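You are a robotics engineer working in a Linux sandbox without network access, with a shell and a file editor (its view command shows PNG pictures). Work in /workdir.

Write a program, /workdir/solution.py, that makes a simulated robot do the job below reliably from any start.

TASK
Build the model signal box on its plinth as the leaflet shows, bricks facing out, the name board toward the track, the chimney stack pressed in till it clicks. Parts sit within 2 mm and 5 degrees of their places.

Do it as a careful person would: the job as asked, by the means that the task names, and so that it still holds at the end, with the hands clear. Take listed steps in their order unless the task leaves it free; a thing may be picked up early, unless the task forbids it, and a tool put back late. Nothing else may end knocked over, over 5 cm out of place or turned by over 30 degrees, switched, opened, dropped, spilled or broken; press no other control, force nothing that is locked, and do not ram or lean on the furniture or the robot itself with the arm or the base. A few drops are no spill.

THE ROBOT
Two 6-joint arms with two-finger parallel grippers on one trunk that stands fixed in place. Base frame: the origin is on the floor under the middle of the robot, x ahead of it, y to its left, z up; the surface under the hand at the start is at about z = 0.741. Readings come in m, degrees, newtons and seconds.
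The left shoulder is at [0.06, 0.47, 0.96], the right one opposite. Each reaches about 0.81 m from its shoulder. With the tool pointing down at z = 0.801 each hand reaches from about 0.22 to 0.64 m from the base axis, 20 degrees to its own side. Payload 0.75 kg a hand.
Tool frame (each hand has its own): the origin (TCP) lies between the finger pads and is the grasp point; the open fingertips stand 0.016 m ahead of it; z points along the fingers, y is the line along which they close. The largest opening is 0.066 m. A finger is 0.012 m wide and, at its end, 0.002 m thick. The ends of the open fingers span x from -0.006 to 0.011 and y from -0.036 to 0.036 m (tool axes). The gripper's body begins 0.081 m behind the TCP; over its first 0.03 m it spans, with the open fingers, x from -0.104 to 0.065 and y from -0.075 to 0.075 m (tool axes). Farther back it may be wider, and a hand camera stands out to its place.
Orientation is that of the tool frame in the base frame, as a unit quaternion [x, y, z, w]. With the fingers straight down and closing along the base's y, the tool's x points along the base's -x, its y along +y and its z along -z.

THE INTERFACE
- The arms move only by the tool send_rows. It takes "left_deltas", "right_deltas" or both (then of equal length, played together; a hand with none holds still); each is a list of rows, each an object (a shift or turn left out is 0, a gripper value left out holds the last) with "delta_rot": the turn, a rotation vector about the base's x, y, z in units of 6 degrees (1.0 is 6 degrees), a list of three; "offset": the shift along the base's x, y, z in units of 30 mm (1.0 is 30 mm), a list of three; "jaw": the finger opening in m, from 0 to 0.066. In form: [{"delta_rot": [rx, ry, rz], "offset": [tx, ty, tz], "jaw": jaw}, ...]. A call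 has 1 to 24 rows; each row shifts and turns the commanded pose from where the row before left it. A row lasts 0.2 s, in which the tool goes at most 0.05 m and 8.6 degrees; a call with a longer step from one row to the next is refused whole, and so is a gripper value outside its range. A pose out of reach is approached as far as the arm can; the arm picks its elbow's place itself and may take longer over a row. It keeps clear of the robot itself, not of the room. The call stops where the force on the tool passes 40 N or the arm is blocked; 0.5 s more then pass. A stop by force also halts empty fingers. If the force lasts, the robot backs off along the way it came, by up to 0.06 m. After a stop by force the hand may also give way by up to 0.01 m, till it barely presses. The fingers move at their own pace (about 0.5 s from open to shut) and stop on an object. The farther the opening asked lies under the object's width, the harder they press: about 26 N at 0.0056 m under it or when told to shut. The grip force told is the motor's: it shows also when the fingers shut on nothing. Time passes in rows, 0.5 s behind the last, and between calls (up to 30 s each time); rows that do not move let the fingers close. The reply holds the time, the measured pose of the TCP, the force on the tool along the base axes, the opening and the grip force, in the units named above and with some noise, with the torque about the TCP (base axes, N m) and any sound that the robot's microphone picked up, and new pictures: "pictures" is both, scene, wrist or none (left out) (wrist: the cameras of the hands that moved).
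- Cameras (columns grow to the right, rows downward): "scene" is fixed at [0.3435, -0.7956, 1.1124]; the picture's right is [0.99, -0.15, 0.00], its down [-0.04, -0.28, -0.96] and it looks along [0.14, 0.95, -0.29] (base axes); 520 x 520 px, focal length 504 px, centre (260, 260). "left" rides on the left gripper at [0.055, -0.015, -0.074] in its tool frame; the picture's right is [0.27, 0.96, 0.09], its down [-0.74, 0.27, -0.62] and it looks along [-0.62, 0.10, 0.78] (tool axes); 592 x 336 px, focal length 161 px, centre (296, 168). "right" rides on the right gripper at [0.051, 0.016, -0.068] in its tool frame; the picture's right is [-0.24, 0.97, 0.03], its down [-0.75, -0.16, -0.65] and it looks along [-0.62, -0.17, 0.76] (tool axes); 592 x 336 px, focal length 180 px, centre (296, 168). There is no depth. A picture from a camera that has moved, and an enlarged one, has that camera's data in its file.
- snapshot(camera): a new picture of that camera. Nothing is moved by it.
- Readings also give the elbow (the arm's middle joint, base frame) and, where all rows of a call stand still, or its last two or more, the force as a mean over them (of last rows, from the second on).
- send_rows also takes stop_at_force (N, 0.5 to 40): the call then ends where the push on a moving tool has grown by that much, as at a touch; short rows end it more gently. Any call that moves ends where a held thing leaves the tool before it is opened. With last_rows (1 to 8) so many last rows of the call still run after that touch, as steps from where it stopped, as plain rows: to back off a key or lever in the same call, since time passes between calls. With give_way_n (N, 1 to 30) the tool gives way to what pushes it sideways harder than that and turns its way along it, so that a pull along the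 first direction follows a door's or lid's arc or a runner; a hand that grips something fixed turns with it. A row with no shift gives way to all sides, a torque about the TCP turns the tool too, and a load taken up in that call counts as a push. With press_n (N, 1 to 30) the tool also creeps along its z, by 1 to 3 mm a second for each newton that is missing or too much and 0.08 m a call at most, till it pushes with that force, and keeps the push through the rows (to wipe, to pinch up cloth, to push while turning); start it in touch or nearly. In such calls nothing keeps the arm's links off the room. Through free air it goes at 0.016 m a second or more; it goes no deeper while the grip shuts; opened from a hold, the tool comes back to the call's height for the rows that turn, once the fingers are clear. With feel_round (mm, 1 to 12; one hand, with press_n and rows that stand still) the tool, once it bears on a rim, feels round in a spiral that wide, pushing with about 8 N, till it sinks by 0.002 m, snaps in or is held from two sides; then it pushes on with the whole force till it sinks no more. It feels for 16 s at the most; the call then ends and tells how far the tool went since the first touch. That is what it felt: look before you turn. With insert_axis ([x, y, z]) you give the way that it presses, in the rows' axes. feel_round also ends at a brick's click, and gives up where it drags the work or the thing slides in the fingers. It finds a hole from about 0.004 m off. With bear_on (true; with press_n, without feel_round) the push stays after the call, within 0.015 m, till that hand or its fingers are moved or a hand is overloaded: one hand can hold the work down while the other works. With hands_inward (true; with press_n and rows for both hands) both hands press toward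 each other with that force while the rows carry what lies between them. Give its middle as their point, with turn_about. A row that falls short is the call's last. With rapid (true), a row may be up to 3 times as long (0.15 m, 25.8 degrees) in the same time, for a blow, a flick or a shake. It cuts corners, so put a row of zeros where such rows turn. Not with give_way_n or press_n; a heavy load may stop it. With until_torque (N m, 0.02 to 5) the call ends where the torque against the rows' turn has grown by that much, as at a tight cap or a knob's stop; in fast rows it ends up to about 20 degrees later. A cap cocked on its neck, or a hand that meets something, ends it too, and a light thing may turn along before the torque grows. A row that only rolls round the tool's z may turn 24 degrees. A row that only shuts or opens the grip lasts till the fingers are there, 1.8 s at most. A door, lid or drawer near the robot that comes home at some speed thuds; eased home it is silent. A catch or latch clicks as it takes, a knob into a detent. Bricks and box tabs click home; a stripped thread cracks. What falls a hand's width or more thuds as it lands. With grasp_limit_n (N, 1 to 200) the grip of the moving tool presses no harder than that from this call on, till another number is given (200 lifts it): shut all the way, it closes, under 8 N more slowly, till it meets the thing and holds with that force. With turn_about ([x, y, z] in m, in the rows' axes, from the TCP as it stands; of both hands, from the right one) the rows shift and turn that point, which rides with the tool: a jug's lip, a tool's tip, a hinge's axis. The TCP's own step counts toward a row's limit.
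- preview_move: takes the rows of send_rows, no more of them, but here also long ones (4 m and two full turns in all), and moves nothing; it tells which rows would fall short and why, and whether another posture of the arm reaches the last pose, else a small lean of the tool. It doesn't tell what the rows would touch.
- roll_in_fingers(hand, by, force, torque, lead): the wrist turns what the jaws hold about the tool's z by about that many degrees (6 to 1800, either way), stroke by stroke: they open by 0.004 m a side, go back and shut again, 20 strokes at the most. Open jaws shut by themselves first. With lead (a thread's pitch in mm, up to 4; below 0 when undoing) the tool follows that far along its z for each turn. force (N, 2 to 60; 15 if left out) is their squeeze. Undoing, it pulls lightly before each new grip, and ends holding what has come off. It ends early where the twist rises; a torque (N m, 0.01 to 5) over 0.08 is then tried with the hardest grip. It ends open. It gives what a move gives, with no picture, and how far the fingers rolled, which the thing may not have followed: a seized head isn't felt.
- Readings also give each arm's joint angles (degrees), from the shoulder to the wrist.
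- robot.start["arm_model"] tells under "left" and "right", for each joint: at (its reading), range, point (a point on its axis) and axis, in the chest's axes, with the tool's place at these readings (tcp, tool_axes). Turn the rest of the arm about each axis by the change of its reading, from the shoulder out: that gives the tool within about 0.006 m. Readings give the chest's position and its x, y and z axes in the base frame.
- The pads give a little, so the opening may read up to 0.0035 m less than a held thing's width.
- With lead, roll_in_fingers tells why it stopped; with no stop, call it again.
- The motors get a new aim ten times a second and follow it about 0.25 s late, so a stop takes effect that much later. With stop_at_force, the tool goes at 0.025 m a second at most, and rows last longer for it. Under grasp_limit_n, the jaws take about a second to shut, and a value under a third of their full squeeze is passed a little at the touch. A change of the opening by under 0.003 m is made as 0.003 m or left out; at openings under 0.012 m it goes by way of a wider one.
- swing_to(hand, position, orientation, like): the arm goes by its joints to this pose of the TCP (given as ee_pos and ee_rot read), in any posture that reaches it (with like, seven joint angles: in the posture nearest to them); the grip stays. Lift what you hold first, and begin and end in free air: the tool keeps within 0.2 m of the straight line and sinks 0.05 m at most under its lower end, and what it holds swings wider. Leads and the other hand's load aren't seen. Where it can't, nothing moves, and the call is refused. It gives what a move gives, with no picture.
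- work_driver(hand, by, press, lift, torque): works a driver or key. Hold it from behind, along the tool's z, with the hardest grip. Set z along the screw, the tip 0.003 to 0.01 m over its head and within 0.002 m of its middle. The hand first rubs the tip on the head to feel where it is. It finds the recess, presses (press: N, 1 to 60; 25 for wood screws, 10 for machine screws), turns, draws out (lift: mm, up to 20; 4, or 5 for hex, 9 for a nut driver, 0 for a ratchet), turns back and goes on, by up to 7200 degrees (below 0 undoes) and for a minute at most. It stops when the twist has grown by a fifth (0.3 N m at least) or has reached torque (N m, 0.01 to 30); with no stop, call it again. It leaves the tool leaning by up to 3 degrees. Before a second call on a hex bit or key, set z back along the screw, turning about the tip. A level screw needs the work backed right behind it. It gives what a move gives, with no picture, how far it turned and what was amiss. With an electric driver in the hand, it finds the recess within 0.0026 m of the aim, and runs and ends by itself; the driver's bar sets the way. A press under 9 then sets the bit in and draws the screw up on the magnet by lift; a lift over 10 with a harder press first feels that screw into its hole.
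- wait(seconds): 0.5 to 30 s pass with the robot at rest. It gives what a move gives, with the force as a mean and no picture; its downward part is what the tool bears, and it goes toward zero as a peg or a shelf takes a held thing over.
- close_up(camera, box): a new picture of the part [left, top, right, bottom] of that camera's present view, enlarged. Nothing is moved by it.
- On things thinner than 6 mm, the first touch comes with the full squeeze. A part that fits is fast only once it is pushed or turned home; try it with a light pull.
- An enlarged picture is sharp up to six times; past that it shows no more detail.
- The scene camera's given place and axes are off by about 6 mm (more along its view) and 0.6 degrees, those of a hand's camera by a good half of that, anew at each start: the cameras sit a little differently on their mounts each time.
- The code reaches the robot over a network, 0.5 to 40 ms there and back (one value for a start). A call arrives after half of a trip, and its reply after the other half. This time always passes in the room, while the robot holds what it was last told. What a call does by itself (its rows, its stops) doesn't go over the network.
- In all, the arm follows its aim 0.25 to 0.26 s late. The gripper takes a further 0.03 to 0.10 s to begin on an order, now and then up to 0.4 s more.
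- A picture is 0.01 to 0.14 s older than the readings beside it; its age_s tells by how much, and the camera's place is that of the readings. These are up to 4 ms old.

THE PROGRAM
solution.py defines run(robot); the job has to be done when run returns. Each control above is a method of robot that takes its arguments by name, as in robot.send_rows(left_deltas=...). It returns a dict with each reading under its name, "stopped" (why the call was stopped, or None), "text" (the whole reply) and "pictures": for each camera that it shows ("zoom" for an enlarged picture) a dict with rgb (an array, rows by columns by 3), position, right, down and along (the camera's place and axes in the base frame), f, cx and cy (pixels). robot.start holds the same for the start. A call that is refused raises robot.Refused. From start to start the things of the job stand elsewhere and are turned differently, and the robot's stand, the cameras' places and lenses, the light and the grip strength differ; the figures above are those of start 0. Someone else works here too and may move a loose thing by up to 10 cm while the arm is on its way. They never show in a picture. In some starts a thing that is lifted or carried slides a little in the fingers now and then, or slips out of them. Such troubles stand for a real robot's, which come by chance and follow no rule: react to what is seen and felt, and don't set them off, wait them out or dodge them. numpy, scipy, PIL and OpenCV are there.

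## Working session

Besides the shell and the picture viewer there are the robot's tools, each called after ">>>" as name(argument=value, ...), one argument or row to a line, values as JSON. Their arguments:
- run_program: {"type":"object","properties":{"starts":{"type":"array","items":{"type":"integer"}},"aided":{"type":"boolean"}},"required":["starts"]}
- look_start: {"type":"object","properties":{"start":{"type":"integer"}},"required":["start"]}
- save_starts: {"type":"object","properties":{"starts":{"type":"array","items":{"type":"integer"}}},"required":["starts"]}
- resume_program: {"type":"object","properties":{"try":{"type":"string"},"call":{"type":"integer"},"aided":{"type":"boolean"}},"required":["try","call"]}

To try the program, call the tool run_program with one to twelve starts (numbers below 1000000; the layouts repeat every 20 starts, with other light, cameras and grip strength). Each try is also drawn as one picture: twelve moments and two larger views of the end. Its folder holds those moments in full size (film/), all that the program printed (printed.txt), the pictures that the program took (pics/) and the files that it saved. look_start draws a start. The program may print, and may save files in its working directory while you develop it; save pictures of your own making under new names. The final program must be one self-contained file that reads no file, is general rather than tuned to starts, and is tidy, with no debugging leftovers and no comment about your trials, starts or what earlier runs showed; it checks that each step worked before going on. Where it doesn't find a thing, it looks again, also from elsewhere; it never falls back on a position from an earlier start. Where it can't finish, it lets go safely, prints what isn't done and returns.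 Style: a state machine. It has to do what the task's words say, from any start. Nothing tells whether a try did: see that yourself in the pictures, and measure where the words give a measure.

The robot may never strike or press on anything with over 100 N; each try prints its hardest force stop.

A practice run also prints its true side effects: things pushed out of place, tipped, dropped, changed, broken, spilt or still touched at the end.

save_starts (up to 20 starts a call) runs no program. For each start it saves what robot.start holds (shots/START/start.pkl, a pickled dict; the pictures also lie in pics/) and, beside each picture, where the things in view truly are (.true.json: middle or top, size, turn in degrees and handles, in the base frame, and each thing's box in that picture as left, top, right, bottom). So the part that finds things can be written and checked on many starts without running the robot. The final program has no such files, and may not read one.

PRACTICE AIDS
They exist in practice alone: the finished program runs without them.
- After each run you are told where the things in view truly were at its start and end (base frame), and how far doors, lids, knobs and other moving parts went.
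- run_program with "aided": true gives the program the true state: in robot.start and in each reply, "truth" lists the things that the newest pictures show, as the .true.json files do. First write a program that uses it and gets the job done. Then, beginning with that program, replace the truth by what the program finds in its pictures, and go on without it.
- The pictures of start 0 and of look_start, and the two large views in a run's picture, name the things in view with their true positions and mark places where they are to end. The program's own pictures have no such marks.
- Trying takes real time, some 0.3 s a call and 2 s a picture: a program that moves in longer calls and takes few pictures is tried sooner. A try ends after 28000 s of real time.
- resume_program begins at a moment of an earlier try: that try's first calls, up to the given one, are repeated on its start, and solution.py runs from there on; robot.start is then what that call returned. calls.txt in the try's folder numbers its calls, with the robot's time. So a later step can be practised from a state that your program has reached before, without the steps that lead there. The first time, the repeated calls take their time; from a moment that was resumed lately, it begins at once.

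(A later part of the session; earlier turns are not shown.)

```bash
cd /workdir && cat src/60_plan.py src/70_rig.py
```

```text
# ---------------------------------------------------------------------------------------------
# Planning how to move a part
# ---------------------------------------------------------------------------------------------

@functools.cache
def resting_turns(name):
    """The orientations in which a part rests on a level top, the upright one first."""
    shape = full_size(name)
    planes, centre = ConvexHull(shape.corners).equations, shape.points.mean(0)
    turns = [np.eye(4)]
    for side in PARTS[name].rests:
        near = planes[planes[:, :3] @ unit(side) > 0.85]
        under = near[np.argmax((near[:, :3] @ centre + near[:, 3]) / (near[:, :3] @ unit(side)))]
        turns.append(pose(Rotation.align_vectors(-Z, under[:3] + 1e-6 * Y)[0].as_matrix()))
    return turns


def entry_pose(name, scale, seat, corner):
    """A part's pose with one corner of its foot dipped to the level of the seat's rim, a little
    inside the seat's own corner; and the place of that corner of the foot."""
    part = PARTS[name]
    sides = np.array([*corner, 0])
    low = sides * (*part.foot, 0) * scale
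    tilt = rot(np.radians([-corner[1] * part.tilt[1], corner[0] * part.tilt[0], 0]))
    tilt = rot(Z * (np.radians(part.skew * corner[0] * corner[1]) - np.arctan2(tilt[1, 0], tilt[0, 0]))) @ tilt
    T = seat @ shift(Z * part.depth * scale - sides * (*part.inset, 0)) @ about(low, tilt)
    return T, apply(T, low)


@dataclasses.dataclass
class Plan:
    """One carry of a part: to its seat or, with no corner, to a place from where that can be done."""

    cost: float
    arm: Arm
    grasp: np.ndarray    # the tool's pose on the part
    width: float
    pick: np.ndarray     # the tool's pose as it takes the part
    opening: float       # of the fingers as they come down round the part
    goal: np.ndarray
    fold: np.ndarray = None    # which of its like turns the part takes in its seat
    corner: tuple = None


class Planner:
    """Finds the arm and the grasp with which a part can be both picked up and put down."""

    GAPS = ((12, 0.0), (7, 0.4), (4, 1.5))   # room beside each open finger, and what it costs
    CANTS = (0, 6, -6, 12, -12, 18, -18, 26, -26)
    RELEASE = 5.0                            # by how much the fingers open to let go

    def __init__(self, site, arms, name):
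        self.site, self.arms, self.name, self.part = site, list(arms), name, PARTS[name]
        self.shape = site.shapes[name]
        self.relief = site.relief(but=name)
        self.grasps, self.widths, self.costs = (np.array(c) for c in zip(*self._grasps()))
        self.seatings = {arm: self.seating(arm, self.grasps, self.widths) for arm in self.arms}

    def _grasps(self):
        scale = self.site.scale
        for kind, (axis, width, places) in enumerate(self.part.grips):
            inner = finger_points(width * scale + 2.4)
            for (rank, place), bite, sign, degrees in itertools.product(
                    enumerate(places), (6, 4, 2), (1, -1), np.arange(0, 360, 7.5)):
                along = rot(axis * np.radians(degrees)) @ (X if axis[2] else -Z)
                grasp = pose(np.array([np.cross(sign * axis, along), sign * axis, along]).T,
                             np.multiply(place, scale) + bite * along)
                tips = np.abs(grasp[:3, 3] - self.shape.middle) - (self.shape.high - self.shape.low) / 2
                if tips[axis == 0].max() < -1.5 and self.shape.distance(apply(grasp, inner)).min() > 0:
                    yield grasp, width * scale, 0.1 * rank + 0.15 * (6 - bite) + 1.5 * (kind and self.part.folds == 1)

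    @staticmethod
    def strain(arm, tools):
        """What it costs the arm to work at these poses; infinite where it can't."""
        lean = np.degrees(np.arccos(np.clip(-tools[..., 2, 2], -1, 1)))
        cost = np.full(lean.shape, np.inf)
        near = lean < 78
        leeway = np.minimum(arm.leeway(tools[near]), arm.leeway(shift(Z * 50) @ tools[near]) + 4)
        cost[near] = np.where(leeway > 0, (lean[near] / 40) ** 2 + 3 * np.exp(-leeway.clip(0) / 10), np.inf)
        return cost

    def crowding(self, tools, openings):
        """What it costs to come down to these poses; infinite where the gripper would hit something."""
        hand, fingers = apply(tools, HAND_POINTS), apply(tools, finger_points(openings))
        cost = np.zeros(len(tools))
        for points, margin, height, price in ((hand, 8, 6, np.inf), (hand, 16, 20, 1), (fingers, 1, 0, np.inf),
                                              (fingers, 3, 0, 1.5), (fingers, 8, 0, 0.5)):
            cost[self.relief.headroom(points, margin).min(-1) < height] += price
        return cost

    def _canted(self, T, k, cant, openings):
        """The grasps with the tool leaning sideways, raised clear of the ground, and whether both
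        fingers then still meet the part."""
        tools = T @ self.grasps[k] @ turn(X, cant)
        if not cant:
            return tools, np.ones(len(k), bool)
        tips = apply(tools, finger_points(openings)[:, np.tile(FINGER_POINTS[:, 2] == 0, 2)])
        tools[:, 2, 3] += np.clip(0.3 - self.relief.headroom(tips, 1).min(1), 0, 12)
        meets = np.ones(len(k), bool)
        for side in (1, -1):
            pads = [(x, -side * inward, -2.5) for x in (-4, 0, 4) for inward in (1, 3, 6)]
            pads = apply(inv(T) @ tools, pads + np.multiply.outer(self.widths[k], side * Y / 2)[:, None])
            meets &= (self.shape.distance(pads.reshape(-1, 3)).reshape(-1, 9) < 0).any(1)
        return tools, meets

    def picking(self, arm, T, before, cants=(0,)):
        """Adds to the costs of the grasps that of taking or leaving the part at a pose. Also gives,
        for each grasp, the tool's pose there and the opening of the fingers."""
        level = T @ self.grasps
        costs, tools, openings = np.full(len(level), np.inf), level.copy(), np.zeros(len(level))
        usable = np.flatnonzero(np.isfinite(before) & (np.abs(level[:, 2, 1]) < 0.6))
        for cant in cants:
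            base = (before[usable] + self.strain(arm, level[usable] @ turn(X, cant))
                    + 3 * np.abs(level[usable, 2, 1]) + abs(cant) / 5)
            k, base = usable[base < costs[usable]], base[base < costs[usable]]
            for gap, price in self.GAPS if len(k) else ():
                opening = np.minimum(self.widths[k] + 2 * gap, WIDE_OPEN)
                canted, meets = self._canted(T, k, cant, opening)
                total = base + price + self.crowding(canted, opening)
                wins = meets & (total < costs[k])
                costs[k[wins]], tools[k[wins]], openings[k[wins]] = total[wins], canted[wins], opening[wins]
        return costs, tools, openings

    def seating(self, arm, grasps, widths):
        """For each grasp the cheapest way into the seat: its cost, fold, first corner and shortfall."""
        seat, part = self.site.seat(self.name), self.part
        costs, ways = np.full(len(grasps), np.inf), [None] * len(grasps)
        shortfalls = np.linspace(0, part.early, 4)
        for fold in (turn(Z, 360 * k / part.folds) for k in range(part.folds)):
            home = seat @ fold @ grasps
            strain = self.strain(arm, home)
            k = np.flatnonzero(np.isfinite(strain))
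            ends = np.array([self.crowding(shift(Z * short) @ home[k], widths[k] + self.RELEASE) + short / part.early
                             for short in shortfalls])
            for corner in part.corners:
                tools = entry_pose(self.name, self.site.scale, seat, corner)[0] @ fold @ grasps[k]
                total = (strain[k] + self.strain(arm, tools) + self.crowding(tools, widths[k])) / 2 + ends.min(0)
                for i, cost, short in zip(k, total, shortfalls[ends.argmin(0)]):
                    if cost < costs[i]:
                        costs[i], ways[i] = cost, (fold, corner, short)
        return costs, ways

    def direct(self, T, cants=(0,)):
        plans = []
        for arm, (seating, ways) in self.seatings.items():
            costs, tools, openings = self.picking(arm, T, self.costs + seating, cants)
            i = costs.argmin()
            if np.isfinite(costs[i]):
                fold, corner, _ = ways[i]
                plans.append(Plan(costs[i], arm, self.grasps[i], self.widths[i], tools[i], openings[i],
                                  self.site.seat(self.name) @ fold, fold, corner))
        return min(plans, key=lambda plan: plan.cost, default=None)

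    def _free_poses(self):
        """Poses in which the part could be left on the bare board."""
        board, poses = self.site.board.shape, []
        spots = [apply(self.site.T, (x, y, 0)) for x in np.arange(board.low[0] + 30, board.high[0] - 20, 40)
                 for y in np.arange(board.low[1] + 22, board.high[1] - 15, 32)]
        for rest, yaw in itertools.product(resting_turns(self.name), range(0, 360, 30)):
            T = turn(Z, yaw) @ rest @ shift(-self.shape.middle)
            T = shift(-Z * apply(T, self.shape.corners)[:, 2].min()) @ T
            shadow = apply(T, np.r_[self.shape.corners, self.shape.points[:40]]) * (1, 1, 0)
            for spot in spots:
                if self.relief.headroom(spot + shadow, 16).min() > -1 and self.relief.headroom(spot + shadow, 1).max() < 1:
                    poses.append(shift(spot) @ T)
        return np.array(poses)

    def relay(self, T):
        """The best carry to a place from which the part can be seated with another grasp."""
        poses = self._free_poses()
        picks = {arm: self.picking(arm, T, self.costs, self.CANTS) for arm in self.arms}

        def hope(arm, costs):
            k = np.flatnonzero(np.isfinite(costs))
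            k = k[np.argsort(costs[k])]
            k = k[np.unique(self.grasps[k, :3, :3].round(3) + 0.0, axis=0, return_index=True)[1]]
            tools = poses[:, None] @ self.grasps[k]
            strain = np.where(np.abs(tools[..., 2, 1]) < 0.6, self.strain(arm, tools), np.inf)
            return (strain + costs[k]).min(1, initial=np.inf)

        hopes = (np.min([hope(arm, picks[arm][0]) for arm in self.arms], 0)
                 + np.min([hope(arm, self.costs + self.seatings[arm][0]) for arm in self.arms], 0))
        best = None
        for k in np.argsort(hopes)[:300]:
            if hopes[k] >= (best.cost - 0.3 if best else np.inf):
                break
            if onward := self.direct(poses[k]):
                for arm, (before, tools, openings) in picks.items():
                    costs = self.picking(arm, poses[k], before)[0] + onward.cost
                    i = costs.argmin()
                    if costs[i] < (best.cost if best else np.inf):
                        best = Plan(costs[i], arm, self.grasps[i], self.widths[i], tools[i], openings[i], poses[k])
        return best

    def plan(self, T):
        direct = self.direct(T)
        if direct and direct.cost < 6:
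            return direct
        relay = self.relay(T)
        return relay if relay and (not direct or relay.cost + 3 < direct.cost) else direct


# ---------------------------------------------------------------------------------------------
# Moving about and looking
# ---------------------------------------------------------------------------------------------

@dataclasses.dataclass
class Load:
    """A part in the fingers."""

    arm: Arm
    name: str
    shape: Shape
    grip: np.ndarray    # its pose in the tool's axes
    bias: np.ndarray    # the motion from where the tool is reckoned to be to where it was last seen

    @property
    def body(self):
        return Body(self.shape, self.bias @ self.arm.tool @ self.grip)

    def tool_for(self, T):
        return inv(self.bias) @ T @ inv(self.grip)


class Rig:
    """Both arms and the cameras."""

    LOOSE_HEIGHT = 62    # no loose part stands higher than this

    def __init__(self, robot, site):
        self.site = site
        self.arms = {name: Arm(robot, name) for name in ('left', 'right')}
        self.cameras = Cameras(robot, site, self.arms)
        self.calibration = None
        self.load = None

    def bulk(self, arm):
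        """Points on the gripper and on what it holds, in the tool's axes."""
        points = [HAND_POINTS, finger_points(arm.opening)]
        if self.load and self.load.arm is arm:
            points.append(apply(self.load.grip, np.r_[self.load.shape.corners, self.load.shape.points[:60]]))
        return np.concatenate(points)

    def travel(self, arm, tool):
        """Goes from one pose in free air to another: up, across and down."""
        for other in self.arms.values():
            if other is not arm and np.abs(other.aim - other.home).max() > 0.2:
                self.park(other)
        self._cross(arm, tool)

    def park(self, arm):
        self._cross(arm, arm.tool_at(arm.home))

    def _cross(self, arm, end):
        start, points, relief = arm.tool, self.bulk(arm), self.site.relief()
        near = apart(start, end) < 80 and angle(start, end) < 25
        lows = [apply(T, points)[:, 2].min() - self.site.T[2, 3] for T in (start, end)]
        for height in np.arange(min(lows) if near else self.LOOSE_HEIGHT + 30, 400, 20):
            up, down = (between(T, shift(Z * max(height - low, 0)) @ T, int(max(height - low, 0) / 40) + 1)
                        for T, low in zip((start, end), lows))
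            swept = apply(arm.tool_at(np.linspace(arm.posture(up[-1]), arm.posture(down[-1]), 40)), points)
            if near and relief.headroom(swept, 8).min() > 10:
                break
            if relief.headroom(swept, 25).min() > 25 and swept[..., 2].min() > self.site.T[2, 3] + self.LOOSE_HEIGHT + 20:
                break
        arm.follow([*up, up[-1], down[-1], *down[::-1], end])

    def room_at(self, arm, tool, relief):
        return arm.leeway(tool) > 1 and relief.headroom(apply(tool, self.bulk(arm)), 16).min() > 20

    # Calibration

    def calibrate(self):
        for arm in sorted(self.arms.values(), key=lambda arm: -arm.tool[2, 3]):
            self.park(arm)
        self._spot_plinth()
        self.calibration = Calibration(self.site, self.arms.values())
        for arm in self.arms.values():
            self.travel(arm, shift(self.site.T[:3, 3] + (0, 230 * arm.side, 170)) @ DOWN)
            self._fit_fingers(arm)
            for orientation, distance in self._stations(arm, 12):
                self.travel(arm, arm.sight_pose(self.site.plinth.middle, orientation, distance))
                self.sight_plinth(arm)
            if len(self.calibration.sightings[arm]) < 6:
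                raise Trouble(f'the {arm.name} camera does not find the plinth')
            self.park(arm)
        self._register_scene()

    def _spot_plinth(self):
        site = self.site
        view = self.cameras.whole('scene')
        for reach, step, yaws, heights in ((240, 12, range(-30, 31, 4), (0,)), (24, 4, range(-4, 5), (-16, 0, 16))):
            poses = [site.T @ turn(Z, yaw) @ shift(Z * height) for yaw in yaws for height in heights]
            site.place(scan([view], [site.board.shape, site.plinth.shape], poses, square(X, Y, reach, step), step)[0][1],
                       site.scale)
            self.cameras.prepare(view)
        T = Fit([view], [site.board, site.plinth], [], site.T, [20, 20, 20, 1, 1, 3]).motion @ site.T
        site.place(shift(T[:3, 3]) @ turn(Z, np.degrees(np.arctan2(T[1, 0], T[0, 0]))), site.scale)

    def _fit_fingers(self, arm):
        """Finds how the hand's camera truly sits against the fingers."""
        view = self.cameras.window(arm.name, arm.size * (0.5, 0.37), 3)
        fingers, view.blockers = view.blockers, []
        view.mask([])
        offsets = np.array(list(itertools.product(np.arange(-10.5, 11, 1.5), repeat=3)))
        rough = shift(offsets[sum(sweep([view], finger, offsets, 1.5) for finger in fingers).argmax()])
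        fit = Fit([view], [Body(finger.shape, rough @ finger.T) for finger in fingers], [], view.T,
                  [3, 3, 3, 0.3, 0.3, 0.3], (8, 6, 4, 3, 2, 2))
        arm.mount = inv(fit.motion @ rough @ arm.tool) @ view.T
        trace('fingers', fit.share)

    def _stations(self, arm, count):
        """Orientations and distances, all different, from which the arm can look at the plinth."""
        dice, relief, stations = np.random.default_rng(0), self.site.relief(), []
        while len(stations) < count:
            heading, lean, roll, distance = dice.uniform((0, 0, 0, 190), (360, 55, 360, 300))
            orientation = turn(Z, heading) @ turn(X, lean) @ turn(Z, roll) @ DOWN
            tool = arm.sight_pose(self.site.plinth.middle, orientation, distance)
            if arm.leeway(tool) > 10 and relief.headroom(apply(tool, self.bulk(arm)), 25).min() > 60 \
                    and tool[2, 3] > self.site.T[2, 3] + self.LOOSE_HEIGHT + 60:
                stations.append((arm.posture(tool)[5], orientation, distance))
        return [station[1:] for station in sorted(stations, key=lambda station: station[0])]

    def sight_plinth(self, arm):
        site, cameras = self.site, self.cameras
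        known = len(self.calibration.sightings[arm])
        wide = cameras.whole(arm.name)
        if known < 4:
            cameras.home_in(wide, *((30, 4) if known else (60, 8, (-20, 0, 20))))
        cameras.register([wide], [site.plinth, site.board], (10, 2))
        close = cameras.close_on(arm.name, apply(site.T, site.plinth.shape.corners), wide.T)
        fit = cameras.register([wide, close], [site.plinth, site.board], (10, 2), (5, 4, 3, 2))
        trace('sight', fit.share, tw(inv(arm.camera_at(arm.q)) @ wide.T))
        if fit.share > 0.72:
            self.calibration.add(arm, wide.T, fit.information)

    def _register_scene(self):
        site, cameras = self.site, self.cameras
        wide = cameras.whole('scene')
        cameras.home_in(wide, 40, 2, (-25, 0, 25))
        cameras.register([wide], [site.plinth, site.board], (20, 2), (6, 4, 3, 2))
        close = cameras.close_on('scene', apply(site.T, site.plinth.shape.corners), wide.T)
        fit = cameras.register([wide, close], [site.plinth, site.board], (20, 2))
        trace('scene', fit.share, tw(inv(cameras.scene_pose) @ wide.T))
        cameras.scene_pose = wide.T
```

```bash
cd /workdir && cat src/80_hands.py dev/common.py dev/harness.py dev/e2.py dev/lib.py dev/brief.py dev/pic.py dev/truth.py dev/dat.py dev/t11.py
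```

```text
# ---------------------------------------------------------------------------------------------
# Handling the parts
# ---------------------------------------------------------------------------------------------

def surroundings(body, margin):
    """The corners of a box round the body."""
    return apply(body.T, list(itertools.product(*zip(body.shape.low - margin, body.shape.high + margin))))


class Hands:
    """Picks parts up, measures them in the fingers and puts them down."""

    def __init__(self, rig):
        self.rig, self.site, self.cameras = rig, rig.site, rig.cameras

    def approach_view(self, arm, body, orientation):
        """Brings the arm's camera near a body, with the tool turned about like that."""
        relief = self.site.relief()
        for distance in range(int(110 + body.shape.radius), 400, 15):
            tool = arm.sight_pose(body.middle, orientation, distance)
            if self.rig.room_at(arm, tool, relief):
                return self.rig.travel(arm, tool)
        self.rig.travel(arm, shift(Z * 60) @ orientation)

    def refine(self, name, views, reach):
        """Corrects the pose of a loose part; gives the share of its edges that are seen there."""
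        body, others = self.site.parts[name], self.site.bodies(but=name)
        poses = [about(body.middle, rot(Z * np.radians(yaw))) @ body.T for yaw in (0, -6, 6)]
        found = scan(views, [body.shape], poses, square(X, Y, reach, 1), 1.2, others)
        fit = best_fit([np.eye(4), *(T @ inv(body.T) for _, T in found)], views, [body], others, shift(body.middle),
                       [reach, reach, 0.7, 2, 2, 8], (8, 6, 4, 3, 2))
        trace('refine', name, fit.share, fit.count, fit.x * [1, 1, 1, 57, 57, 57])
        body.T = fit.motion @ body.T
        show('refine', views, [body], others)
        return fit.share

    @staticmethod
    def lower(arm, tool, heights):
        """Comes down to these heights above a pose, learning the arm's lag at each."""
        for height in heights:
            goal = shift(Z * height) @ tool
            arm.follow([goal], pace=max(apart(arm.tool, goal) / 6, 1.5), learn=0.5 if height else 0)
            trace('lower', height, tw(inv(shift(goal[:3, 3])) @ arm.tool @ inv(pose(goal[:3, :3]))), 'lag', arm.lag * [1, 1, 1, 57, 57, 57])

    def pick(self, name, plan):
        arm, body = plan.arm, self.site.parts[name]
        taking = inv(body.T) @ plan.pick
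        self.approach_view(arm, body, plan.pick)
        arm.grip(WIDE_OPEN)
        first = self.cameras.close_on(arm.name, surroundings(body, 10))
        self.refine(name, [first], 8)
        self.rig.travel(arm, shift(Z * 45) @ body.T @ taking)
        self.lower(arm, body.T @ taking, (28,))
        self.refine(name, [first, self.cameras.close_on(arm.name, surroundings(body, 6))], 2)
        arm.grip(plan.opening)
        self.lower(arm, body.T @ taking, (16, 6, 0))
        arm.grip(0)
        trace('closed', arm.opening, plan.width, arm.reply[arm.name + '_gripper_force'])
        grip = inv(arm.tool) @ body.T
        self.rig.load = Load(arm, name, body.shape, grip, np.eye(4))
        del self.site.parts[name]
        start = arm.tool
        arm.follow([shift(Z * 25) @ start], pace=4, rest=0)
        arm.follow([shift(Z * 70) @ start], pace=10)
        trace('lifted', arm.opening)
        self.measure([self.cameras.close_on(arm.name, surroundings(self.rig.load.body, 6))], [2, 1.5, 2, 3, 5, 3])
        trace('grip vs plan', tw(self.rig.load.grip @ plan.grasp))

    def measure(self, views, spread):
        """Corrects the pose of the part in the fingers."""
        load = self.rig.load
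        tool = load.bias @ load.arm.tool
        fit = best_fit(nudges(tool, spread[0]), views, [load.body], self.site.bodies(), tool, spread, (8, 6, 4, 3, 2))
        load.grip = inv(tool) @ fit.motion @ load.body.T
        trace('measure', fit.share, fit.count, fit.x * [1, 1, 1, 57, 57, 57], 'doubt', fit.doubt([load.body.T[:3, 3]]))
        show('held', views, [load.body, *self.site.bodies()[1:]])
        return fit

    def measure_at_seat(self):
        """Finds anew where the building stands and how the held part lies against it."""
        load, site, cameras = self.rig.load, self.site, self.cameras
        arm, reckoned = load.arm, cameras.pose_of(load.arm.name)
        seat = Body(load.shape, site.seat(load.name))
        points = np.r_[surroundings(load.body, 4), surroundings(seat, 25 - seat.shape.radius / 3)]
        own, scene = cameras.close_on(arm.name, points, load.bias @ reckoned), cameras.close_on('scene', points)
        slid = best_fit(nudges(seat.T, 2.5)[:5], [own, scene], site.building, [load.body], seat.T,
                        [3, 3, 0.01, 0.01, 0.01, 2], (12, 8, 5, 3))
        for body in site.building:
            body.T = slid.motion @ body.T
        f1 = cameras.register([own], site.building, (1.5, 0.4), (8, 5, 3, 2), [load.body])
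        f2 = cameras.register([scene], site.building, (1, 0.05), (4, 3, 2), [load.body])
        load.bias = own.T @ inv(reckoned)
        trace('slid', slid.share, slid.x[[0, 1, 5]] * [1, 1, 57], 'reg', f1.share, apply(load.bias, seat.middle) - seat.middle, f2.share, apply(f2.motion, seat.middle) - seat.middle)
        if (parent := PARTS[load.name].parent) in PARTS:
            holder = site.parts[parent]
            fit = Fit([own, scene], [holder], [*site.bodies(but=parent), load.body], holder.T, [0.7, 0.7, 0.1, 0.1, 0.1, 0.7])
            holder.T = fit.motion @ holder.T
            trace('parent', fit.share, tw(inv(site.seat(parent)) @ holder.T))
        return self.measure([own, scene], [1.5, 0.7, 1.5, 2, 3, 1])


class Insertion:
    """Feeds the held part into its seat: tilted, one corner first, and only then upright."""

    def __init__(self, hands, fold, corner):
        self.hands, self.site, self.load = hands, hands.site, hands.rig.load
        self.name, self.arm, self.part = self.load.name, self.load.arm, PARTS[self.load.name]
        self.fold, self.corner = fold, corner
        self.rim = self.part.depth * self.site.scale
        self.foot = np.array([(x, y, 0) for x in (corner[0], -corner[0]) for y in (corner[1], -corner[1])]) \
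            * (*self.part.foot, 0) * self.site.scale
        self.entry = entry_pose(self.name, self.site.scale, np.eye(4), corner)[0]

    @property
    def now(self):
        """The part's pose in the seat's axes, as are all poses here."""
        return inv(self.site.seat(self.name)) @ self.load.body.T @ inv(self.fold)

    @property
    def depths(self):
        """How far each corner of the foot is under the rim."""
        return self.rim - apply(self.now, self.foot)[:, 2]

    def tool_for(self, T):
        return self.load.tool_for(self.site.seat(self.name) @ T @ self.fold)

    def go(self, *poses, pace=1.0, learn=0.0):
        self.arm.follow([self.tool_for(T) for T in poses], pace, learn=learn)
        self.tell('go', poses[-1])

    def tell(self, tag, T=None):
        trace('  ', tag, tw(self.now), 'low', (apply(self.now, self.foot[0]) - self.foot[0])[:2], 'depths', self.depths,
              *(() if T is None else ('err', self.now[:3, 3] - T[:3, 3])), 'Fz', self.arm.reply[self.arm.name + '_ft_force'][2])

    def look(self):
        self.hands.measure_at_seat()
        self.tell('SEEN')

    def hover(self):
        self.hands.rig.travel(self.arm, self.tool_for(shift(Z * 35) @ self.entry))
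        self.go(shift(Z * 20) @ self.entry, pace=3, learn=0.7)

    def enter(self):
        """One try at getting the whole foot under the rim."""
        self.go(shift(Z * 12) @ self.entry, pace=2, learn=0.4)
        self.look()
        for height in (8, 5.5, 3.5, 2):
            self.go(shift(Z * height) @ self.entry, learn=0.3)
        span = np.ptp(apply(self.entry, self.foot)[:, 2])
        self.go(shift(-Z * (span + 1.5)) @ self.entry)
        toward = np.array([*self.corner, 0]) * (*self.part.inset, 0)
        for beyond in (0, 1.2, 2.4):
            if self.depths.min() > 0.8:
                break
            here = self.now
            self.go(shift(-Z * 2) @ here, shift(toward + beyond * np.sign(toward) - Z * (span + 3)) @ self.entry, pace=0.5)
        self.look()
        return self.depths.min() > 0.5

    def withdraw(self):
        here = self.now
        self.go(shift(Z * 10) @ here, shift(Z * 20) @ self.entry, pace=2)

    def sink(self, shortfall):
        """Rights the part and lowers it; tells whether it got deep enough to be let go."""
        for _ in range(8):
            height = self.now[2, 3]
            upright = angle(self.now, np.eye(4)) < 2
            self.go(shift(Z * max(height - (10 if upright else 4), shortfall - 1)), pace=1.5)
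            self.look()
            if self.now[2, 3] < shortfall + 1 and angle(self.now, np.eye(4)) < 2.5:
                return True
        return False

import pickle,time
np.set_printoptions(precision=2,suppress=True,linewidth=200)
TN={'floor':'socketed floor','stairs':'green stair unit','desk':'model desk','stove':'model stove','cabin':'glazed cabin','roof':'slate roof','chimney':'brick chimney stack','plinth':'signal box plinth','board':'signal box kit board'}
def tpose(t): return pose(rot([0,0,np.radians(t['yaw'])]),[t['centre'][0]*1000,t['centre'][1]*1000,t['foot_top_z'][0]*1000])
def tw(T): return twist(T)*[1,1,1,57.3,57.3,57.3]
def draw(v,bs,sc=1,others=(),g=0.75):
    im=cv2.resize((255*(v.rgb/255.)**g).astype(np.uint8),None,fx=sc,fy=sc,interpolation=cv2.INTER_CUBIC)
    for i,b in enumerate(bs):
        o=Outline(v,b,(*v.blockers,*bs,*others),6)
        for p,d in zip(o.pixels,o.along): cv2.line(im,tuple((((p-d*.25+.5)*sc-.5)*16).astype(int)),tuple((((p+d*.25+.5)*sc-.5)*16).astype(int)),(0,255,255) if i else (255,0,255),1,cv2.LINE_AA,4)
    return im
def true_body(site,name,t):
    sh=site.shapes[name];c=np.array(t['centre'])*1000
    if t['tilt']<10: return Body(sh,shift(c)@turn(Z,t['yaw'])@shift(-sh.middle))
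    if t['tilt']>50: return Body(sh,shift(c)@turn(Z,t['yaw'])@resting_turns(name)[1]@shift(-sh.middle))
    return Body(sh,shift(c)@turn(Z,t['yaw'])@shift(-sh.middle))

# ---- dev harness
import sys, os, traceback
class Tap:
    def __init__(s,robot,n0=0):
        s.robot=robot;s.start=robot.start;s.Refused=robot.Refused;s.n=n0;s.truth={};s.log=[]
        s.note(robot.start)
    def note(s,r):
        for t in r.get('truth') or []: s.truth[t['name']]=t
    def __getattr__(s,k):
        f=getattr(s.robot,k)
        def g(**a):
            r=f(**a);s.n+=1;s.note(r);s.last=r
            s.log.append((s.n,k,a,{**r,'pictures':{c:{**p,'rgb':cv2.imencode('.png',np.asarray(p['rgb']))[1]} for c,p in (r.get('pictures') or {}).items()}}))
            extra={x:y for x,y in r.items() if x not in KNOWN and not x.startswith(('left','right')) and 'times; it' not in x}
            if extra or r.get('stopped'): trace('REPLY',r.get('stopped'),extra)
            return r
        return g
KNOWN={'stopped','text','clock','chest position','chest axes','pictures','arm_model','truth'}
TAP=None
def fmt(x):
    if isinstance(x,(float,np.floating)): return f'{x:.2f}'
    if isinstance(x,np.ndarray) and x.ndim==1: return '['+' '.join(f'{v:.2f}' for v in x)+']'
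    return str(x)
def trace(*a): print(f'#{TAP.n if TAP else 0}',*map(fmt,a),file=open('trace.txt','a') if TAP else None)
class _P(pickle.Pickler):
    def persistent_id(s,o):
        if isinstance(o,Tap): return 'TAP'
        if isinstance(o,type) and o.__module__==__name__ and globals().get(o.__name__) is o: return o.__name__
    def reducer_override(s,o):
        if isinstance(o,View):
            o=copy.copy(o);o._cache={};return o.__reduce_ex__(4)
        if isinstance(o,(Relief,Planner)): return type(None),()
        return NotImplemented
class _U(pickle.Unpickler):
    def persistent_load(s,k): return globals()[k]
import gzip
def dump(o,f):
    with gzip.open(f,'wb',1) as h: _P(h).dump(o)
def undump(f): return _U(gzip.open(f,'rb')).load()
def keep(tag,*o): dump(o,f'k{TAP.n:04d}_{tag}.pkl')
def show(tag,views,bodies,others=()):
    ims=[draw(v,bodies,1,others) for v in views];h=max(i.shape[0] for i in ims)
    cv2.imwrite(f'v{TAP.n:04d}_{tag}.jpg',np.hstack([np.pad(i,((0,h-i.shape[0]),(0,0),(0,0))) for i in ims])[...,::-1])
def truth_of(name): return TAP.truth[TN.get(name,name)]

class Replay:
    Refused=ValueError
    def __init__(s,d,n=0):
        s.start,log=pickle.load(open(f'/workdir/runs/{d}/log.pkl','rb'));s.log=[l for l in log if l[0]>n]
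    def __getattr__(s,k):
        def g(**a):
            while True:
                if k!='close_up' and s.log[0][1]=='close_up': return s.prev
                n,kk,_,r=s.log.pop(0)
                if kk==k: break
            if k!='close_up': s.prev=r
            TAP.n=n-1
            return {**r,'pictures':{c:{**p,'rgb':cv2.imdecode(p['rgb'],1)} for c,p in r['pictures'].items()}}
        return g
def save_log(): pickle.dump((dict(TAP.start),TAP.log),open('log.pkl','wb'))
def rel(load,goal): return tw(inv(goal)@load.body.T)
def insert(hands,name,plan):
    rig,site=hands.rig,hands.site;load=rig.load;arm=load.arm;part=PARTS[name]
    ins=Insertion(hands,plan.fold,plan.corner);ins.hover()
    for k in range(4):
        if ins.enter(): break
        trace('ENTER FAILED');ins.withdraw()
    else: raise Trouble('no entry')
    if not ins.sink(max(part.early-3,1.5)): raise Trouble('no sink')
    goal=site.seat(name)@plan.fold
    arm.grip(plan.width+6)
    site.parts[name]=Body(load.shape,goal);site.built.append(name);rig.load=None
    t=arm.tool
    arm.follow([shift(Z*25)@t],pace=4,rest=0);arm.follow([shift(Z*70)@t],pace=10);arm.grip(WIDE_OPEN)
    v=rig.cameras.close_on(arm.name,surroundings(site.parts[name],10));show('done',[v],[site.parts[name]],site.bodies(but=name))
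    t=truth_of(name);trace('TRUTH',name,apply(inv(tpose(truth_of('plinth'))),np.array(t['centre'])*1000)-apply(inv(site.plinth.T),site.parts[name].middle),t['tilt'])
def run(robot):
    global TAP
    TAP=Tap(robot)
    try:
        site=Site();rig=Rig(TAP,site);hands=Hands(rig)
        rig.calibrate()
        M=site.T@inv(tpose(truth_of('plinth')))
        for n in PARTS:
            b=site.parts[n]=true_body(site,n,truth_of(n));b.T=M@b.T
        for n in list(PARTS)[:11]:
            keep('state',hands,TAP.truth)
            plan=Planner(site,rig.arms.values(),n).direct(site.parts[n].T)
            if not plan: break
            trace('=====',n,plan.arm.name,plan.cost,plan.corner,'lean',np.degrees(np.arccos(-plan.pick[2,2])),plan.grasp[:3,3])
            hands.pick(n,plan)
            insert(hands,n,plan)
    except Trouble as e: print(e)
    finally: save_log()
import glob,sys,pickle,time,json,os
sys.path.insert(0,'/workdir')
from mont import mont
for f in sorted(glob.glob('/workdir/src/*.py')): exec(compile(open(f).read(),f,'exec'))
exec(open('/workdir/dev/common.py').read())
exec(compile(open('/workdir/dev/harness.py').read(),'harness','exec'))
import sys,re
for l in open(f'/workdir/runs/{sys.argv[1]}/trace.txt'):
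    w=l.split()
    if not l.startswith('#'): continue
    n=int(w[0][1:])
    if len(sys.argv)>2 and not int(sys.argv[2])<=n<=int(sys.argv[3]): continue
    if len(sys.argv)>4 and not re.search(sys.argv[4],l): continue
    l=re.sub(r'\[[^\]]*\]',lambda m:re.sub(r'-?\d+\.\d+',lambda x:f'{float(x[0])+0:.1f}'.replace('-0.0','0').replace('0.0','0') if abs(float(x[0]))<1 else f'{float(x[0]):.1f}',m[0]),' '.join(w))
    print(l[:200])
# usage: pic.py run cols scale call...
import sys,glob
sys.path.insert(0,'/workdir')
from mont import mont
d='/workdir/runs/'+sys.argv[1]
m=dict(zip([l.split()[0] for l in open(d+'/calls.txt') if 'close_up' in l][::-1],sorted(glob.glob(d+'/pics/*zoom.png'),key=lambda f:-int(f.split('/')[-1].split('_')[0]))))
mont([m[k] for k in sys.argv[4:]],'/tmp/a.png',int(sys.argv[2]),float(sys.argv[3]))
import json,collections,numpy as np
TRUE=collections.defaultdict(dict)
for s in range(20):
    for c in ['scene','left','right']:
        for t in json.load(open(f'/workdir/shots/{s}/pics/000_{c}.true.json'))['things']:
            TRUE[t['name']][s]=t
if __name__=='__main__':
    sc={s:t['size'][0]/0.615 for s,t in TRUE['signal box kit board'].items()}
    for n,d in TRUE.items():
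        if 'size' not in list(d.values())[0]: print(n,[t['centre'] for t in d.values()]);continue
        S=np.array([t['size'] for t in d.values()])*1000;k=np.array([sc[s] for s in d])[:,None]
        print(n,len(d),((S-0.5)/k).max(0).round(2),((S+0.5)/k).min(0).round(2))
    for s,t in TRUE['signal box leaflet'].items(): print(s,t['centre'],t['yaw'],t['size'],t['tilt'],TRUE['signal box plinth'][s]['centre'],TRUE['signal box plinth'][s]['yaw'])
    for s in range(20):
        p=TRUE['signal box plinth'][s];b=TRUE['signal box kit board'][s];a=np.radians(p['yaw'])
        d=(np.array(b['centre'])-p['centre'])/sc[s]*1000
        print((round(d[0]*np.cos(a)+d[1]*np.sin(a),1).item(),round(-d[0]*np.sin(a)+d[1]*np.cos(a),1).item()),end='')
import pickle,sys,numpy as np,cv2
sys.path.insert(0,'/workdir')
from mont import mont
def load(s,run='006'): return pickle.load(open(f'/workdir/runs/{run}_start{s}/data.pkl','rb'))
from lib import *
from truth import TRUE
class R: pass
for st in map(int,sys.argv[1:]):
    r=R();r.start=pickle.load(open(f'/workdir/shots/{st}/start.pkl','rb'))
    site=Site();arms=[Arm(r,n) for n in('left','right')]
    site.place(tpose(TRUE[TN['plinth']][st]),TRUE[TN['board']][st]['size'][0]/.64)
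    for n in PARTS: site.parts[n]=true_body(site,n,TRUE[TN.get(n,n)][st])
    s=f'{st} {site.T[:2,3]}';t=time.time()
    for n in PARTS:
        P=Planner(site,arms,n);T=site.parts[n].T;s0=s;s+=f' | {n[:4]}'
        for k in range(3):
            p=P.plan(T)
            if not p: s+=' NONE';break
            ln=lambda A:np.degrees(np.arctan2(-A[2,0],-A[2,2]))
            s+=f' {p.arm.name[0]}{p.cost:.1f} w{p.width:.0f} {ln(T@p.grasp):.0f}/{ln(p.goal@p.grasp):.0f}'+(f' CANT{c:.0f}' if (c:=angle(p.pick,T@p.grasp))>1 else '');T=p.goal
            if p.corner: break
            s+=' >>'
        if p and k==0 and p.cost<5: s=s0
        site.parts[n].T=site.seat(n);site.built.append(n)
    print(s,round(time.time()-t),flush=True)
```

```bash
cd /workdir && ls runs runs/015* shots/0 shots/0/pics | head -150; du -sh runs; df -h . | tail -1; nproc; free -g
```

```text
runs:
002_start1
003_start0
004_start0
005_start0
005_start7
006_start0
006_start13
006_start18
006_start7
007_start1
007_start12
008_start0
008_start18
009_start0
010_start0
010_start7
011_start7
012_start0
012_start1
013_start13
013_start19
014_start13
015_start13
015_start19

runs/015_start13:
calls.txt
film
film.png
k0093_state.pkl
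k0139_state.pkl
k0210_state.pkl
k0258_state.pkl
log.pkl
pics
printed.txt
solution.py
trace.txt
v0097_refine.jpg
v0100_refine.jpg
v0108_held.jpg
v0114_held.jpg
v0122_held.jpg
v0125_held.jpg
v0128_held.jpg
v0131_held.jpg
v0134_held.jpg
v0139_done.jpg
v0142_refine.jpg
v0145_refine.jpg
v0153_held.jpg
v0158_held.jpg
v0168_held.jpg
v0172_held.jpg
v0182_held.jpg
v0186_held.jpg
v0193_held.jpg
v0196_held.jpg
v0199_held.jpg
v0202_held.jpg
v0205_held.jpg
v0210_done.jpg
v0214_refine.jpg
v0217_refine.jpg
v0225_held.jpg
v0231_held.jpg
v0240_held.jpg
v0244_held.jpg
v0247_held.jpg
v0250_held.jpg
v0253_held.jpg
v0258_done.jpg
v0262_refine.jpg
v0265_refine.jpg
v0273_held.jpg
v0278_held.jpg
v0288_held.jpg
v0292_held.jpg
v0302_held.jpg
v0306_held.jpg
v0316_held.jpg
v0320_held.jpg
v0330_held.jpg
v0334_held.jpg
v0337_held.jpg
v0340_held.jpg
v0343_held.jpg
v0348_held.jpg

runs/015_start19:
calls.txt
film
film.png
k0091_state.pkl
k0138_state.pkl
k0182_state.pkl
k0227_state.pkl
k0271_state.pkl
k0308_state.pkl
log.pkl
pics
printed.txt
solution.py
trace.txt
v0095_refine.jpg
v0098_refine.jpg
v0106_held.jpg
v0112_held.jpg
v0121_held.jpg
v0124_held.jpg
v0127_held.jpg
v0130_held.jpg
v0133_held.jpg
v0138_done.jpg
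v0141_refine.jpg
v0144_refine.jpg
v0152_held.jpg
v0157_held.jpg
v0165_held.jpg
v0168_held.jpg
v0171_held.jpg
v0174_held.jpg
v0177_held.jpg
v0182_done.jpg
v0185_refine.jpg
v0188_refine.jpg
v0196_held.jpg
v0202_held.jpg
v0212_held.jpg
v0216_held.jpg
v0219_held.jpg
v0222_held.jpg
v0227_done.jpg
v0230_refine.jpg
v0233_refine.jpg
v0241_held.jpg
v0246_held.jpg
v0254_held.jpg
v0257_held.jpg
v0260_held.jpg
v0263_held.jpg
v0266_held.jpg
v0271_done.jpg
v0275_refine.jpg
v0278_refine.jpg
v0286_held.jpg
v0291_held.jpg
v0300_held.jpg
v0303_held.jpg
1.4G	runs
/dev/vda        252G  3.9G   78G   5% /
2
               total        used        free      shared  buff/cache   available
Mem:               3           0           3           0           0           3
Swap:              0           0           0
```

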